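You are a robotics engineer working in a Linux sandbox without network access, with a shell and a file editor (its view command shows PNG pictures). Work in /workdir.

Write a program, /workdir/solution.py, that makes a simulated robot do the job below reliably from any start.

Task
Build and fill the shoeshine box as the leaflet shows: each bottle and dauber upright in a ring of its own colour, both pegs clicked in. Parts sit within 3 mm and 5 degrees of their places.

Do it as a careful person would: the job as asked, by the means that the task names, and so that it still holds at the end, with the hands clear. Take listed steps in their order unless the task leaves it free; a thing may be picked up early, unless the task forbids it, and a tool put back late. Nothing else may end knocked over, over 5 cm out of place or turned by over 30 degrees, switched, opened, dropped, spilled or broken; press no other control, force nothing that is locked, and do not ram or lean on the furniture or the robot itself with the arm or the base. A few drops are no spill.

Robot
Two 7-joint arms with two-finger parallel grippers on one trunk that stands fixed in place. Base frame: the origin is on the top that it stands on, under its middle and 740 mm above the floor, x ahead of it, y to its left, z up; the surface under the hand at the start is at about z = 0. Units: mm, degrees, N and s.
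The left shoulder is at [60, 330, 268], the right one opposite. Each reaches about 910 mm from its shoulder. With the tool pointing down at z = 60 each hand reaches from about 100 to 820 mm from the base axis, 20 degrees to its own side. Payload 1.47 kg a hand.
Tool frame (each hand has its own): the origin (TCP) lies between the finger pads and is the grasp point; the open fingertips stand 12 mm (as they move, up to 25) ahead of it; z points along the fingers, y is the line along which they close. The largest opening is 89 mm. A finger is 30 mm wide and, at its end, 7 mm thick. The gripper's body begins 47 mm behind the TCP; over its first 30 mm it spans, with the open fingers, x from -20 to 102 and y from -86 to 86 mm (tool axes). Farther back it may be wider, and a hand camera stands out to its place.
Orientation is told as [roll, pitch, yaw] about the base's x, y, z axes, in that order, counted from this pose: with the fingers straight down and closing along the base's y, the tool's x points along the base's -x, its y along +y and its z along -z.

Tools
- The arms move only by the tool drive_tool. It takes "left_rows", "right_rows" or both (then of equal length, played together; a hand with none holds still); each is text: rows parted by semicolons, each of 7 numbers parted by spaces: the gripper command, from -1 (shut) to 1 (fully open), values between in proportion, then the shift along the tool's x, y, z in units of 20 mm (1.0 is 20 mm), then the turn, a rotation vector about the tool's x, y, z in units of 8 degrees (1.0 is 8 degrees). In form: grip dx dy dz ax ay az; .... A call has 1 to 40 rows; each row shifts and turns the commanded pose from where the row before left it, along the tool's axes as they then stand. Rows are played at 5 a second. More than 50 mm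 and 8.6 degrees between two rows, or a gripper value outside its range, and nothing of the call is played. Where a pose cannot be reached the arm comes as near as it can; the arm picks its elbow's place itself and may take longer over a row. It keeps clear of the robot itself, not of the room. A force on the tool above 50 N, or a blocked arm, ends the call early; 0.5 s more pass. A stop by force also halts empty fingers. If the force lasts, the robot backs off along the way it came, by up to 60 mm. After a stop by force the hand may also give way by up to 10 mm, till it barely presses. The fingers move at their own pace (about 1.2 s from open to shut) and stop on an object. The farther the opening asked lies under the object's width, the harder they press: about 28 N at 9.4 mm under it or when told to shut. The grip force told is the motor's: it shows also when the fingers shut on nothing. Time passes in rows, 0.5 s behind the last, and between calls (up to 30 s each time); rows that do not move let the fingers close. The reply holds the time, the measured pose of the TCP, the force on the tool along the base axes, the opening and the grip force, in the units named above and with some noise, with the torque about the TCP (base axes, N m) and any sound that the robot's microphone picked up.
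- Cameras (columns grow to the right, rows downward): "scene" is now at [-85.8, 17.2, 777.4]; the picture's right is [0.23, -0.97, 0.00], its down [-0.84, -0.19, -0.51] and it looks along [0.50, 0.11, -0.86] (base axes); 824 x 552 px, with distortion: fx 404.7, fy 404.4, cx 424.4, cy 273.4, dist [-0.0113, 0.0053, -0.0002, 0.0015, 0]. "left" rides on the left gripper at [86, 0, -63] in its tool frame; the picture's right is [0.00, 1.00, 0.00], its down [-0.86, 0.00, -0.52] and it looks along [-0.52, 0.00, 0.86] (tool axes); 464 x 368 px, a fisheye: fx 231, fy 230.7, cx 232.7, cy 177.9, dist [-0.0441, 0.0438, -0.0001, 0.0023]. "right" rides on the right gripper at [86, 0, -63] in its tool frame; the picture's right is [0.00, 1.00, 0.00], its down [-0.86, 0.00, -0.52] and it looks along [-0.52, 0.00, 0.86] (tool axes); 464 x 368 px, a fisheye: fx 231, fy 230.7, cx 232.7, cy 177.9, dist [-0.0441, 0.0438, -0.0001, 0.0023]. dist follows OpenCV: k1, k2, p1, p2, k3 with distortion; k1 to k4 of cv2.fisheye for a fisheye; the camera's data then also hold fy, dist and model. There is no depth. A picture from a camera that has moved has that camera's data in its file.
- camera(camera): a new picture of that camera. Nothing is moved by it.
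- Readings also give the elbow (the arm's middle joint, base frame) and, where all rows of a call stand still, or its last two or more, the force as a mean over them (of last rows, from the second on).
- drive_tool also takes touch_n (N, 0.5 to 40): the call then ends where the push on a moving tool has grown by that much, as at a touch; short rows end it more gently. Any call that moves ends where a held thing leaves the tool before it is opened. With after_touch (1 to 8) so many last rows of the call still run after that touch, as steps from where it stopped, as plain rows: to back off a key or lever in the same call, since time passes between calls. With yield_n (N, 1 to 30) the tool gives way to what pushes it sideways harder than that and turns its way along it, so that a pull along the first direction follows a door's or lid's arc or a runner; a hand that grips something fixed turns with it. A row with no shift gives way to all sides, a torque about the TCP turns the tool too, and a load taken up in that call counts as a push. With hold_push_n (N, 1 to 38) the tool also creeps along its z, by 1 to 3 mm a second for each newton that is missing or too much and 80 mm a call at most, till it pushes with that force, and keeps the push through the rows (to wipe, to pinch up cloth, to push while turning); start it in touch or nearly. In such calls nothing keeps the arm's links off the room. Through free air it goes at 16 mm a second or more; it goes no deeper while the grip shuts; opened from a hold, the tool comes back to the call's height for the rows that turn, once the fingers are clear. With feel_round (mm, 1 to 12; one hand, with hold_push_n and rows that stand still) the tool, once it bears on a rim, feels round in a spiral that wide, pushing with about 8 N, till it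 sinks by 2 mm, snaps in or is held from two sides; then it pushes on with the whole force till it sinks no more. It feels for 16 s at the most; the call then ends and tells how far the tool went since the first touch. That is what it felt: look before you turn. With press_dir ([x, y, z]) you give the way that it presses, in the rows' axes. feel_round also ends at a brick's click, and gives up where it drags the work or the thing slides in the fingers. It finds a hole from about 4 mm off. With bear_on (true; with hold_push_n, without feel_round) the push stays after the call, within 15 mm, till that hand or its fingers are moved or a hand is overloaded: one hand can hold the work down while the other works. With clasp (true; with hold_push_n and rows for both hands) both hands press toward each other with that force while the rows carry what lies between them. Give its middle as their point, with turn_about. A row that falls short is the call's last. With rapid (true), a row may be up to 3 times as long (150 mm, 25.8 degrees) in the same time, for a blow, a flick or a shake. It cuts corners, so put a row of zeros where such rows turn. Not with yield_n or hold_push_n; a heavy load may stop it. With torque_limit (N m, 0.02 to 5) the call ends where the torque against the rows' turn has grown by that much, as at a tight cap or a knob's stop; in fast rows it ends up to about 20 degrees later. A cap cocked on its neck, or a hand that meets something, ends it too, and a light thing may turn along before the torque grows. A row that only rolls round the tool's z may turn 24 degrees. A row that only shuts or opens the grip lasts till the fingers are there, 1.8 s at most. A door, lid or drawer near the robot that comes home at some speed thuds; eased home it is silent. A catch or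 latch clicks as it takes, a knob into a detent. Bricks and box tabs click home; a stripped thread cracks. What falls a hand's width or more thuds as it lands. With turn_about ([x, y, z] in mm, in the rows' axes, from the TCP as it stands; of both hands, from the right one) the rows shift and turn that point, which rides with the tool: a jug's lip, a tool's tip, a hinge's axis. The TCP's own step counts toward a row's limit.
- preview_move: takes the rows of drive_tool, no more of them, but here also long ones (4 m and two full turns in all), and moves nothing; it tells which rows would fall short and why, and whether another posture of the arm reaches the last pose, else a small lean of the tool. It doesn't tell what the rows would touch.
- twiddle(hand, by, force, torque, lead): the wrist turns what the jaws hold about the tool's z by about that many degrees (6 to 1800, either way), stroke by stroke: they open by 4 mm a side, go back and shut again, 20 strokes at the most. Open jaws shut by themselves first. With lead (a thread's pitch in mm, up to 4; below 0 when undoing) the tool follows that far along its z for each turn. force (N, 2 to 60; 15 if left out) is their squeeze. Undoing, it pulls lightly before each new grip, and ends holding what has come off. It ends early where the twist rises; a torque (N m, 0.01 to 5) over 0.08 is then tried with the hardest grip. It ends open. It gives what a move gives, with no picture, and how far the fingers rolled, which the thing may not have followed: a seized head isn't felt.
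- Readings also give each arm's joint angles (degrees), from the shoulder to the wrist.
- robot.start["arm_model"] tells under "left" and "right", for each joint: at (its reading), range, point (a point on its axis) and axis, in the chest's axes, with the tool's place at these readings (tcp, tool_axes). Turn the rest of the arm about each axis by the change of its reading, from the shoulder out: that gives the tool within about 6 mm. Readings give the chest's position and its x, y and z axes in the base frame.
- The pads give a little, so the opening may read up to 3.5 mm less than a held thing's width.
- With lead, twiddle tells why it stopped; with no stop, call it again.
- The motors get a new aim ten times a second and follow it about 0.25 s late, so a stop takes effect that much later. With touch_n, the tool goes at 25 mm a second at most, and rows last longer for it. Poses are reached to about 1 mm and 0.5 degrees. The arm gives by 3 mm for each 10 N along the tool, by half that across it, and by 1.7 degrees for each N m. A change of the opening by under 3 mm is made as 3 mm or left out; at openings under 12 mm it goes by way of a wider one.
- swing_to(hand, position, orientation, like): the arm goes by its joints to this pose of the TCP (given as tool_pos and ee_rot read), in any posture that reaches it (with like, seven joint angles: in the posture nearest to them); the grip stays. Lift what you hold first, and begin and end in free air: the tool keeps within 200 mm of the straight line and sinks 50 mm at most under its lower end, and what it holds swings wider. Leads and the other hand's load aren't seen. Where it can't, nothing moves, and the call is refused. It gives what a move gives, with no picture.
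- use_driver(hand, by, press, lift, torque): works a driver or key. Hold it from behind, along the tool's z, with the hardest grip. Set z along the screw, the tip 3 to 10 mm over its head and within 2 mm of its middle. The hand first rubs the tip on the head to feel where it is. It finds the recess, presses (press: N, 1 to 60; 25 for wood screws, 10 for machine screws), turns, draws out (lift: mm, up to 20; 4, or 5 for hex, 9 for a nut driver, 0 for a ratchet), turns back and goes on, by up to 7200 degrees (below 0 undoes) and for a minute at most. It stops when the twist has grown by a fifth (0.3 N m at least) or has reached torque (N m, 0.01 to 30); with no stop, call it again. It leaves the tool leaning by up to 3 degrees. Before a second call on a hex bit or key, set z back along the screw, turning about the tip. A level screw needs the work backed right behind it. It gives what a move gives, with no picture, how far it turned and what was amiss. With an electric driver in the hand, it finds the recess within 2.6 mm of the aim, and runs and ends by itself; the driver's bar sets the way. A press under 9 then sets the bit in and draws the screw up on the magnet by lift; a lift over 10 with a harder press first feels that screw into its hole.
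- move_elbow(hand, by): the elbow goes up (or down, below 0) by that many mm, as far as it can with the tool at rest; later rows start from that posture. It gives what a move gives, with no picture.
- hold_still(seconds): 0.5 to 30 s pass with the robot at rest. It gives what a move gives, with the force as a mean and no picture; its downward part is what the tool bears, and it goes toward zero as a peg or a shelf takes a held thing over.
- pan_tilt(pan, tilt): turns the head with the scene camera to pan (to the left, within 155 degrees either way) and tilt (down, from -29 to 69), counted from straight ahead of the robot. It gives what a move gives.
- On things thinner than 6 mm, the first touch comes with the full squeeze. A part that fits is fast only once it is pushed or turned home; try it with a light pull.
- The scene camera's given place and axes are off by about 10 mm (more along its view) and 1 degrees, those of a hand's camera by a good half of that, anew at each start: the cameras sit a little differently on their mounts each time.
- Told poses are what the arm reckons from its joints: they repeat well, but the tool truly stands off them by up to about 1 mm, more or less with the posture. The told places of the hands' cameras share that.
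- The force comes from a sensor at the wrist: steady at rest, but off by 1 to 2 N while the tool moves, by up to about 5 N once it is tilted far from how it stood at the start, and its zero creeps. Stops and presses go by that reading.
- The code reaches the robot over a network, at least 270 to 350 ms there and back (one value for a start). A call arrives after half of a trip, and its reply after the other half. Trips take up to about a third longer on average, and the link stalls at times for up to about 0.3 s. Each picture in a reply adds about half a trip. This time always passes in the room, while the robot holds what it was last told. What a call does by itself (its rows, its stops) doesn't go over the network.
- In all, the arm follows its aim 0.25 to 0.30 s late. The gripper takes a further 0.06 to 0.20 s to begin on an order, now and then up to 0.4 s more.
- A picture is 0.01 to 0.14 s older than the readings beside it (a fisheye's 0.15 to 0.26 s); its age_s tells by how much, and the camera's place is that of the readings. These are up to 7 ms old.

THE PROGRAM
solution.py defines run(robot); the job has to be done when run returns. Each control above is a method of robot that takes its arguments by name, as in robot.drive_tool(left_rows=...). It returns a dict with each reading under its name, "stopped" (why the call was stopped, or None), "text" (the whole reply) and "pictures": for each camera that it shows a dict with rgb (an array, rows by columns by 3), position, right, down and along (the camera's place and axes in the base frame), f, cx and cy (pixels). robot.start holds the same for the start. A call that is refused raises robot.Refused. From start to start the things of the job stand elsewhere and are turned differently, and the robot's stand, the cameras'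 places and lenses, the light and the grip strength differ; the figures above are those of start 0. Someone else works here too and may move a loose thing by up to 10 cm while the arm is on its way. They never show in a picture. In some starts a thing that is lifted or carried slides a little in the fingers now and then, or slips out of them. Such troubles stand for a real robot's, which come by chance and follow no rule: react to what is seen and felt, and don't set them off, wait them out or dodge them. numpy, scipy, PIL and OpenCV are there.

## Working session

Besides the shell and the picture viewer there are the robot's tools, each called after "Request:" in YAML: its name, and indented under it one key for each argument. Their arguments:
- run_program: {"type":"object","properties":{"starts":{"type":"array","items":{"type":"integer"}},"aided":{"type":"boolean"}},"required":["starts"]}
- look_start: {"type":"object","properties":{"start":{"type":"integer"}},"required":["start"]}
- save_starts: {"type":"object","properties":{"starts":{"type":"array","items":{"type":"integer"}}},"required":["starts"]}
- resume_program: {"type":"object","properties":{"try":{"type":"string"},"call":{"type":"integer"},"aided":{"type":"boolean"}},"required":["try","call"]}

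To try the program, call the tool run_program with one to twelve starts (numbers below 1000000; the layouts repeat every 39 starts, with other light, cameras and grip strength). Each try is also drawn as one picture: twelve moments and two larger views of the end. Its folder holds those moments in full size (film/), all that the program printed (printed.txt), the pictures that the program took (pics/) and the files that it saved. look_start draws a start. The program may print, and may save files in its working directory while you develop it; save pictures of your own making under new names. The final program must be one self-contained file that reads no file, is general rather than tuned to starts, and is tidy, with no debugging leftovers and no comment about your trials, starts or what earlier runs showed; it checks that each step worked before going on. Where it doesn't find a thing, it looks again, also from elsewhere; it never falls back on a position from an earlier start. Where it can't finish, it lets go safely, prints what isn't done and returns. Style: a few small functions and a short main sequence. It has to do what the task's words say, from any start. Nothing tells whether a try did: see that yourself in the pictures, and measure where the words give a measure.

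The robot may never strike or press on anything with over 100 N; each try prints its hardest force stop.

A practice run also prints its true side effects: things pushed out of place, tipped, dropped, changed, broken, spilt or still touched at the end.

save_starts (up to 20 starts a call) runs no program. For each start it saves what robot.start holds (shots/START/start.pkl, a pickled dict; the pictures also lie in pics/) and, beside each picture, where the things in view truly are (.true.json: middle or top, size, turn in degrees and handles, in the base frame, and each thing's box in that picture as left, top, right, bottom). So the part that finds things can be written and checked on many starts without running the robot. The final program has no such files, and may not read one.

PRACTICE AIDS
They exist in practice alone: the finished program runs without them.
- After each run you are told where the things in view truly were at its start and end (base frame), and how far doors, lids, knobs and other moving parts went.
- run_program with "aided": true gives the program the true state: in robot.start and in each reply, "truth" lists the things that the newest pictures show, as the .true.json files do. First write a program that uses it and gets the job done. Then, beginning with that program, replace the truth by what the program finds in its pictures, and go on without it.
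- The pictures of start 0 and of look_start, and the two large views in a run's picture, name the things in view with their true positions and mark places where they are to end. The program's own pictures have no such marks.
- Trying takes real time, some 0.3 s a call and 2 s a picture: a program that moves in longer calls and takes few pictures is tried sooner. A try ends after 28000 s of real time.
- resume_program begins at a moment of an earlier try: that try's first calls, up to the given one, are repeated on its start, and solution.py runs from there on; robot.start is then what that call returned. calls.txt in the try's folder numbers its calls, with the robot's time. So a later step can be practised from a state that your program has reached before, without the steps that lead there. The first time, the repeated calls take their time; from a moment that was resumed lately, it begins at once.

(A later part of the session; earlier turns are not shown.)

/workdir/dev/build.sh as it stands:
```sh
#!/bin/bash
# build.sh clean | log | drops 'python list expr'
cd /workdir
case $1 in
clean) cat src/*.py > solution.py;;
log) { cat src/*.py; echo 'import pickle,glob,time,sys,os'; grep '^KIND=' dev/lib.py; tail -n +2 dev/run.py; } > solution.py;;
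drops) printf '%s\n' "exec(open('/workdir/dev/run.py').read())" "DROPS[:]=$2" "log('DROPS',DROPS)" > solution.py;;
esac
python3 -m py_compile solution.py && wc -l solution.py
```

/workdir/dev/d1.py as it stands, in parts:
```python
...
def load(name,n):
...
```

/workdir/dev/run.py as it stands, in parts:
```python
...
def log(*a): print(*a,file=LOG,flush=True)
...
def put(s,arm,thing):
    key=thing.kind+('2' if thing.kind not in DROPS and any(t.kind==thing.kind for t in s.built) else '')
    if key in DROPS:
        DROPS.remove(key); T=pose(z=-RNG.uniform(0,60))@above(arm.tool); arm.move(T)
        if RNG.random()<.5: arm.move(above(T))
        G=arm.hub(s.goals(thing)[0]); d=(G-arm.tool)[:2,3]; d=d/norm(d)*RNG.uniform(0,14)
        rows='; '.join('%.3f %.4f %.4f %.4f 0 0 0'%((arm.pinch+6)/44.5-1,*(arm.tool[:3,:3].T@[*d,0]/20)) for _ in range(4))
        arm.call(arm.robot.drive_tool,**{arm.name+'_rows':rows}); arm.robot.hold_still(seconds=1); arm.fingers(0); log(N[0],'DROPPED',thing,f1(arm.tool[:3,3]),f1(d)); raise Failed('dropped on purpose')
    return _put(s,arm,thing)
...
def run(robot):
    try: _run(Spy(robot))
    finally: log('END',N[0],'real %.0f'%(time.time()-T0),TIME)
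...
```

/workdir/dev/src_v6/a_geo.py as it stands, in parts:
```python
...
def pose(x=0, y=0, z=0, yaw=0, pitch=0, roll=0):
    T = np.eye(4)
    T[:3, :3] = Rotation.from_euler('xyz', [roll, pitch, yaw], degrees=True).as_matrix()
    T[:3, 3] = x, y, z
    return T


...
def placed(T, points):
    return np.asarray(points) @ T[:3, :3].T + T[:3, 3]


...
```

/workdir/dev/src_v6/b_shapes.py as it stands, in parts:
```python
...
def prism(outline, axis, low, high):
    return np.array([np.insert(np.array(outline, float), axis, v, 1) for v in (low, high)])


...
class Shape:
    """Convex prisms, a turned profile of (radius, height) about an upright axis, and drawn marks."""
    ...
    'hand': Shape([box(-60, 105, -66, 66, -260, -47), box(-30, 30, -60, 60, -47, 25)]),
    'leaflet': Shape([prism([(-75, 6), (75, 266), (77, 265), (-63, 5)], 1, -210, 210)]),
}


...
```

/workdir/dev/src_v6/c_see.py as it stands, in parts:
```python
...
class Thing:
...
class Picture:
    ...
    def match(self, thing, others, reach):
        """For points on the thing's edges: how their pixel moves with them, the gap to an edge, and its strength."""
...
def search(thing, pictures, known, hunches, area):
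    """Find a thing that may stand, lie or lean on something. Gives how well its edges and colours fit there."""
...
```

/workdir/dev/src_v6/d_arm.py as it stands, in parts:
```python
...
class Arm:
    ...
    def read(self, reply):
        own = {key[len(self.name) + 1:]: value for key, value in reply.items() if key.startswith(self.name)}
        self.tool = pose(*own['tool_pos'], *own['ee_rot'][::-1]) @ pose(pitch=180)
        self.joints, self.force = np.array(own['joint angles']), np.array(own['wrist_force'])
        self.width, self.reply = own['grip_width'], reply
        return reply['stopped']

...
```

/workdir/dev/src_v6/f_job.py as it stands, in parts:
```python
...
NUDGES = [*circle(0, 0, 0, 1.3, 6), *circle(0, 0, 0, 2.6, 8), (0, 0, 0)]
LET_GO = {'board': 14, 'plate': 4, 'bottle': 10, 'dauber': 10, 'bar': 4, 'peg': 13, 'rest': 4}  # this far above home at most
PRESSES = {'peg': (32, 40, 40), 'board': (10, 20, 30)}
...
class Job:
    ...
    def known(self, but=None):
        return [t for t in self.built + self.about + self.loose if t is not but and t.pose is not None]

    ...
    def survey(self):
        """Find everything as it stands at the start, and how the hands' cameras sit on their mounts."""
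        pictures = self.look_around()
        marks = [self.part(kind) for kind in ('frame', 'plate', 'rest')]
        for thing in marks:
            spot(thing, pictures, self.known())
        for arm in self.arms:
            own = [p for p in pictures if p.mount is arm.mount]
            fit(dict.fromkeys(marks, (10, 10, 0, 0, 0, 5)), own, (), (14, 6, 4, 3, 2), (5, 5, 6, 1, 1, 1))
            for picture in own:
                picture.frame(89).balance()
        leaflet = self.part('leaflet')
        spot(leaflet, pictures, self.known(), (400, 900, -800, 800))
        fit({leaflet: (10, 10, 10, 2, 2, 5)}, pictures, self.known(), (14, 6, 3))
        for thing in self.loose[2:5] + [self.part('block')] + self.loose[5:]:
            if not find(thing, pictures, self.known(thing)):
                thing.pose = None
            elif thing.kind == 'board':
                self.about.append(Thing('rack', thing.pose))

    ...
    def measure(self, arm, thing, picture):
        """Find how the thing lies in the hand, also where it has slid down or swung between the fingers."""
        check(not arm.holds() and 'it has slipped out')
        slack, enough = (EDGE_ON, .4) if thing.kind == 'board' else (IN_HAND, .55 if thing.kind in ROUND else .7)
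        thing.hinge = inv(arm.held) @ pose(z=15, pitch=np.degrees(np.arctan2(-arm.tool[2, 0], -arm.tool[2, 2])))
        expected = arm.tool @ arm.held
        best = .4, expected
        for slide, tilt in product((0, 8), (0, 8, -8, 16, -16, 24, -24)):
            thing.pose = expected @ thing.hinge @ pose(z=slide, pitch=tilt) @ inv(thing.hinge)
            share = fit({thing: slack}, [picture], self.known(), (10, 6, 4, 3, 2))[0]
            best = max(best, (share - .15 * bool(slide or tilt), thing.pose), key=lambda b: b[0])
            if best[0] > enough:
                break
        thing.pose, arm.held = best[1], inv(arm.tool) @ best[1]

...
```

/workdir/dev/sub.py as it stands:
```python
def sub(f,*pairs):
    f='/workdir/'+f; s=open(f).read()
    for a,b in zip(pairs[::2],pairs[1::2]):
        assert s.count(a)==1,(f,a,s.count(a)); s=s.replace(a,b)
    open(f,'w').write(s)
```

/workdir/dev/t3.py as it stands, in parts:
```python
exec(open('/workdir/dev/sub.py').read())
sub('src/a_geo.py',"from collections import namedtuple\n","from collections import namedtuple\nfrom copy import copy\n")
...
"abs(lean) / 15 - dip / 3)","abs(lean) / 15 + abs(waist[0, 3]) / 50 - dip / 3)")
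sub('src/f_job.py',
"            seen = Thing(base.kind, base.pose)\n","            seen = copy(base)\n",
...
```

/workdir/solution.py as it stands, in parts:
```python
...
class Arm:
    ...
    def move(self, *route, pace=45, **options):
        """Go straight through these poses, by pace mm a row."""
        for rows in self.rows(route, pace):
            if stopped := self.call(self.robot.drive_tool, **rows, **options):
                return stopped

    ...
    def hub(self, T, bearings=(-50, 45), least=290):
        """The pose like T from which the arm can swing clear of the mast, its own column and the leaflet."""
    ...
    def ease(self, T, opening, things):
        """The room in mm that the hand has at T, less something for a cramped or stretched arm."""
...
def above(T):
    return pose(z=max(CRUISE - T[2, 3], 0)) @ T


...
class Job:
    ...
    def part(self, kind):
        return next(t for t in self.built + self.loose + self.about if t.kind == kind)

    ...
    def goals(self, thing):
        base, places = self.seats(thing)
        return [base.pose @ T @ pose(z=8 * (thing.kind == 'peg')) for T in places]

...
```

View /workdir/v/a.png

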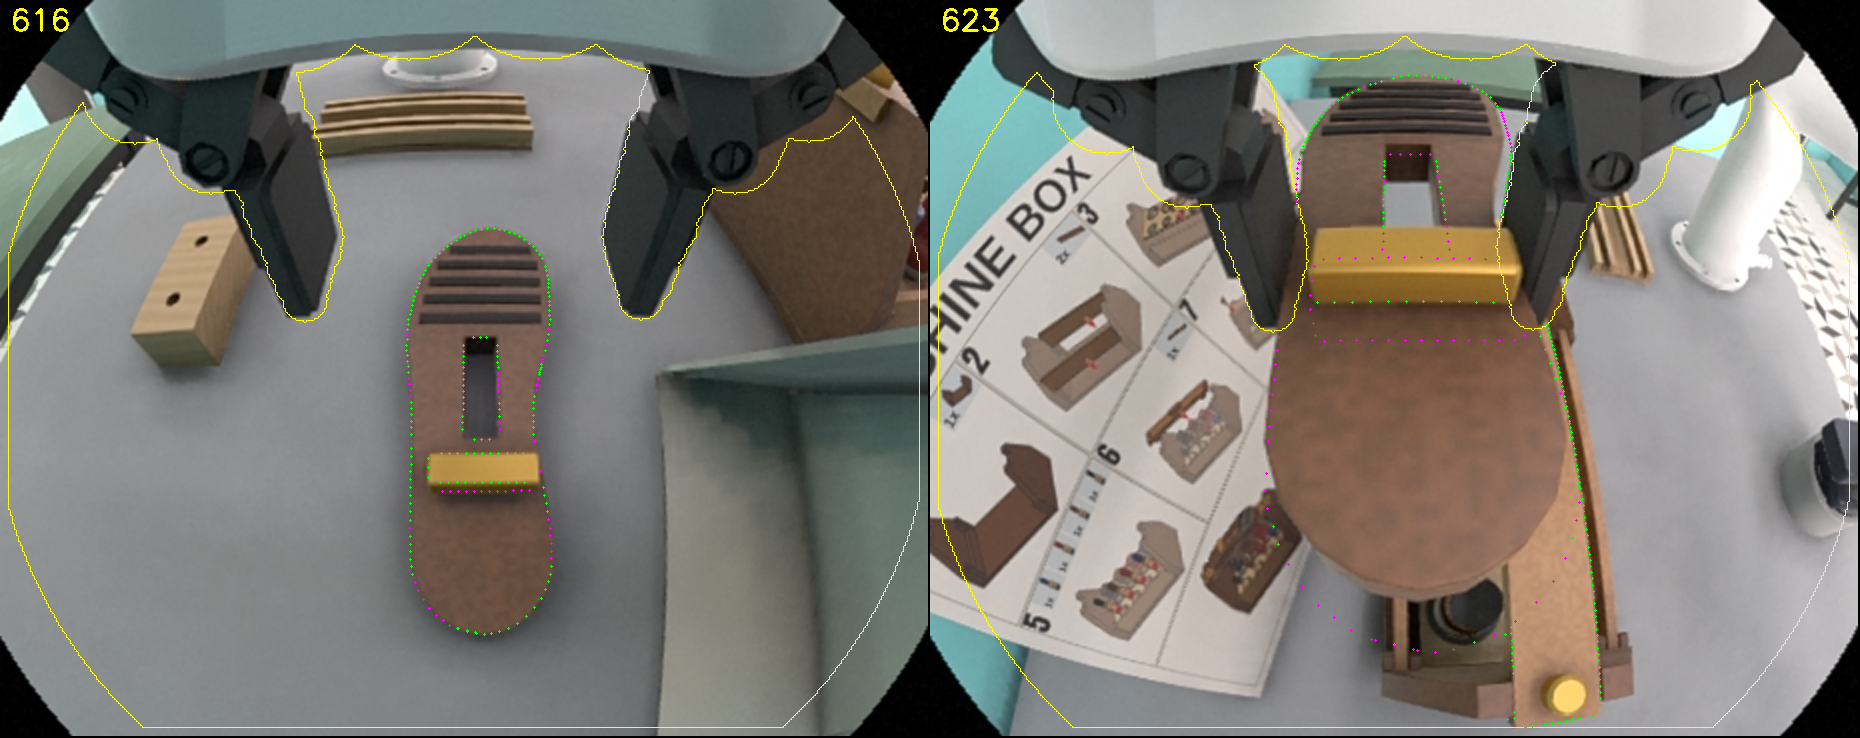

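```bash
cd /workdir && python3 - <<'E'
exec(open('/workdir/dev/sub.py').read())
sub('src/f_job.py',
"""        for slide, tilt in product((0, 8), (0, 8, -8, 16, -16, 24, -24)):
            thing.pose = expected @ thing.hinge @ pose(z=slide, pitch=tilt) @ inv(thing.hinge)
""","""        for slip in SLIPS:
            thing.pose = expected @ thing.hinge @ slip @ inv(thing.hinge)
""",
"bool(slide or tilt)","(slip is not SLIPS[0])",
"also where it has slid down or swung between the fingers","also where it has slid or swung between the fingers",
"LET_GO = {","SLIPS = [pose(z=z, pitch=tilt) for z, tilt in product((0, 8), (0, 8, -8, 16, -16, 24, -24))] + [*map(pose, (8, -8, 16, -16))]\nLET_GO = {",
"""self.known(), (14, 6, 3))
""","""self.known(), (14, 6, 3))
        self.about.append(Thing('overhang', leaflet.pose))
""")
sub('src/b_shapes.py',"""1, -210, 210)]),
""","""1, -210, 210)]),
    'overhang': Shape([prism([(-66, 0), (77, 255), (77, 0)], 1, -210, 210)]),
""")
E
for d in runs/02[5-9]* runs/03*; do [ -f $d/log.txt ] && awk -v d=$(basename $d) '/^[0-9]+ (put|set_down|hand_over) (left|right)/{k=$4" "$5} /^[0-9]+ (put|set_down|hand_over) FAILED.*(left the tool|slipped)/{s=1;kk=k;n=$1} /DROPPED/{s=1;kk="PROV "$3" "$4;n=$1} s&&/^[0-9]+ search[1-5] /{print d,n,kk,"|",$0; s=0}' $d/log.txt; done | grep -E 'plate|bar|rest' | cut -c1-150
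```

```text
034_start79 419 rest  | 472 search3 rest q2.20 [519.8 -338.9 15.0]  err[-1.2 -0.9 1.0] 0.0 4s
035_start120 465 PROV bar [456.5 | 518 search3 bar q2.32 [460.3 -700.5 20.1]  err[-0.7 1.5 1.1] 0.4 4s
035_start126 454 PROV bar [535.0 | 508 search3 bar q2.45 [541.9 -598.3 19.2]  err[-1.1 1.7 0.2] -0.2 4s
035_start132 296 PROV plate [471.6 | 349 search3 plate q1.74 [480.5 120.3 17.2]  err[-0.5 0.3 1.2] 0.1 9s
035_start140 725 PROV rest [545.4 | 778 search3 rest q2.06 [582.6 -194.0 14.2]  err[-0.4 2.0 0.2] 0.0 3s
038_start123 165 PROV board [243.4 | 227 search3 bar q2.43 [390.2 -394.4 20.0]  err[0.2 0.6 1.0] -0.5 5s
039_start195 484 rest  | 546 search3 rest q2.17 [469.8 -167.3 14.3]  err[1.8 0.7 0.3] -0.0 4s
039_start224 126 plate  | 187 search3 plate q1.92 [496.4 410.7 16.7]  err[1.4 -0.3 0.7] -0.4 7s
```

```bash
cd /workdir && ls runs/039_start198 | grep -v '^fit\|^state' ; ls runs/039_start198/film; head -c 600 runs/039_start198/printed.txt; tail -3 runs/039_start198/calls.txt | cut -c1-200; ls dev; du -sh runs; df -h . | tail -1
```

```text
calls.txt
film
film.png
log.txt
pics
printed.txt
solution.py
00_0s.png
01_39s.png
02_62s.png
03_108s.png
04_152s.png
05_199s.png
06_287s.png
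07_360s.png
08_497s.png
09_683s.png
10_759s.png
11_849s.png
the box is built and filled
439 846.7 s swing_to
440 847.1 s preview_move
441 849.2 s drive_tool
base.py
build.sh
cams8.pkl
d1.py
d8.py
ef.py
f1.py
f2.py
f3.py
f4.py
f5.py
f6.py
f7.py
g.py
h1.py
h2.py
k1.py
k2.py
l.sh
lay.py
ld.py
lib.py
m1.py
m2.py
m3.py
m4.py
m5.py
models.py
mounts.pkl
mv.py
o1.py
o2.py
p1.py
r1.py
run.py
s.sh
s1.py
s2.py
s3.py
s4.py
s5.py
s6.py
s7.py
src_old
src_v2
src_v3
src_v4
src_v5
src_v6
sub.py
survey0.py
t.py
t1.py
t2.py
t3.py
t4.py
v1.py
v2.pkl
v2.py
v3.py
6.1G	runs
/dev/vda        252G  7.7G   74G  10% /
```

```bash
cd /workdir && cat > dev/slips.py <<'E'
exec(open('/workdir/dev/lib.py').read())
import re,os
num=lambda s:np.array([float(x) for x in re.findall(r'-?\d+\.?\d*',s)])
for d in sorted(glob.glob('/workdir/runs/0[2-9]*')):
    if not os.path.exists(d+'/log.txt'): continue
    L=open(d+'/log.txt').read().split('\n'); pick=None
    for i,l in enumerate(L):
        m=re.match(r'\d+ take (left|right) (\D*?) \[(.*?)\]',l)
        if m: pick=(m[2],num(m[3]))
        if re.match(r'\d+ (put|set_down|hand_over) FAILED.*(left the tool|slipped)',l) and pick:
            s=[x for x in L[i:] if re.match(r'\d+ search[1-5] '+pick[0],x)]
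            st=[x for x in L[max(0,i-4):i] if 'left the tool' in x or 'stopped' in x]
            if not s: continue
            v=re.findall(r'\[(.*?)\]',s[0]); land=num(v[0])-(num(v[1]) if len(v)>1 else 0)
            n=int(l.split()[0]); f=sorted(glob.glob(d+'/state*.pkl'))[0]; b=pickle.load(open(f,'rb'))[0][0][2]
            loc=placed(inv(b),land); gap=norm(np.maximum(abs(loc[:2])-[142,80],0)); p=placed(inv(b),pick[1]); gap0=norm(np.maximum(abs(p[:2])-[142,80],0))
            print(os.path.basename(d),n,pick[0][-6:],'moved %.0f'%norm((land-pick[1])[:2]),'z%.0f'%land[2],'boxgap %.0f->%.0f'%(gap0,gap),s[0].split()[-2],'swing' if any('swing' in x or 'position' in x for x in st) else '')
E
python3 dev/slips.py
```

```text
029_start12 146 bottle moved 27 z18 boxgap 290->270 tilt91/90 
029_start12 209 bottle moved 136 z18 boxgap 204->137 tilt91/90 
033_start50 250 dauber moved 144 z12 boxgap 335->447 tilt90/90 swing
033_start54 150 bottle moved 3 z44 boxgap 216->218 tilt1/0 
033_start54 210 bottle moved 2 z44 boxgap 219->220 tilt1/0 
033_start54 318 bottle moved 2 z44 boxgap 295->295 tilt0/0 
033_start59 278 dauber moved 330 z12 boxgap 301->128 tilt90/90 swing
033_start59 371 dauber moved 158 z12 boxgap 137->63 tilt90/90 
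033_start60 169 bottle moved 44 z18 boxgap 96->131 tilt91/90 
033_start66 45 board moved 36 z14 boxgap 186->179 tilt63/116 
033_start73 207 bottle moved 11 z44 boxgap 153->164 tilt2/0 
034_start79 419 rest moved 21 z14 boxgap 231->213 0.0 
034_start87 314 dauber moved 70 z12 boxgap 222->202 tilt90/90 swing
034_start87 381 dauber moved 206 z12 boxgap 209->85 tilt90/90 swing
037_start146 239 board moved 525 z4 boxgap 290->116 tilt90/90 
039_start195 55 board moved 16 z24 boxgap 206->208 tilt88/90 
039_start195 484 rest moved 27 z14 boxgap 157->184 -0.0 
039_start202 145 bottle moved 230 z44 boxgap 310->108 tilt0/0 swing
039_start202 215 bottle moved 5 z44 boxgap 108->113 tilt0/0 swing
039_start202 349 bottle moved 196 z44 boxgap 178->48 tilt0/0 swing
039_start207 89 board moved 261 z25 boxgap 302->83 0.1 swing
039_start207 442 peg moved 122 z8 boxgap 290->197 tilt84/86 
039_start210 57 board moved 58 z4 boxgap 181->193 tilt87/90 
039_start211 282 dauber moved 1 z43 boxgap 142->141 tilt0/0 
039_start211 389 dauber moved 158 z12 boxgap 205->241 tilt90/90 swing
039_start211 545 peg moved 120 z10 boxgap 344->382 tilt79/80 
039_start224 126 plate moved 3 z16 boxgap 267->268 -0.4 
039_start231 169 bottle moved 38 z18 boxgap 206->233 tilt91/90 
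```

```bash
cd /workdir && python3 - <<'E'
exec(open('/workdir/dev/sub.py').read())
sub('dev/run.py',
"""        if RNG.random()<.5: arm.move(above(T))
        G=arm.hub(s.goals(thing)[0]); d=(G-arm.tool)[:2,3]; d=d/norm(d)*RNG.uniform(0,14)
""","""        G=arm.hub(s.goals(thing)[0]); d=(G-arm.tool)[:2,3]; far=norm(d); d=d/far; F=s.part('frame').pose
        if RNG.random()<.6:
            arm.move(above(T))
            for k in range(20):
                U=pose(*d*RNG.uniform(0,min(far,220)))@arm.tool
                if norm(np.maximum(abs(placed(inv(F),U[:3,3])[:2])-[142,80],0))>90 and arm.ease(U,20,[])>0: arm.move(U); break
        d=d*RNG.uniform(0,14)
""")
E
dev/build.sh drops "['bottle','bottle2','dauber','dauber2','peg','peg2']"; cat solution.py
```

```text
3 solution.py
exec(open('/workdir/dev/run.py').read())
DROPS[:]=['bottle','bottle2','dauber','dauber2','peg','peg2']
log('DROPS',DROPS)
```

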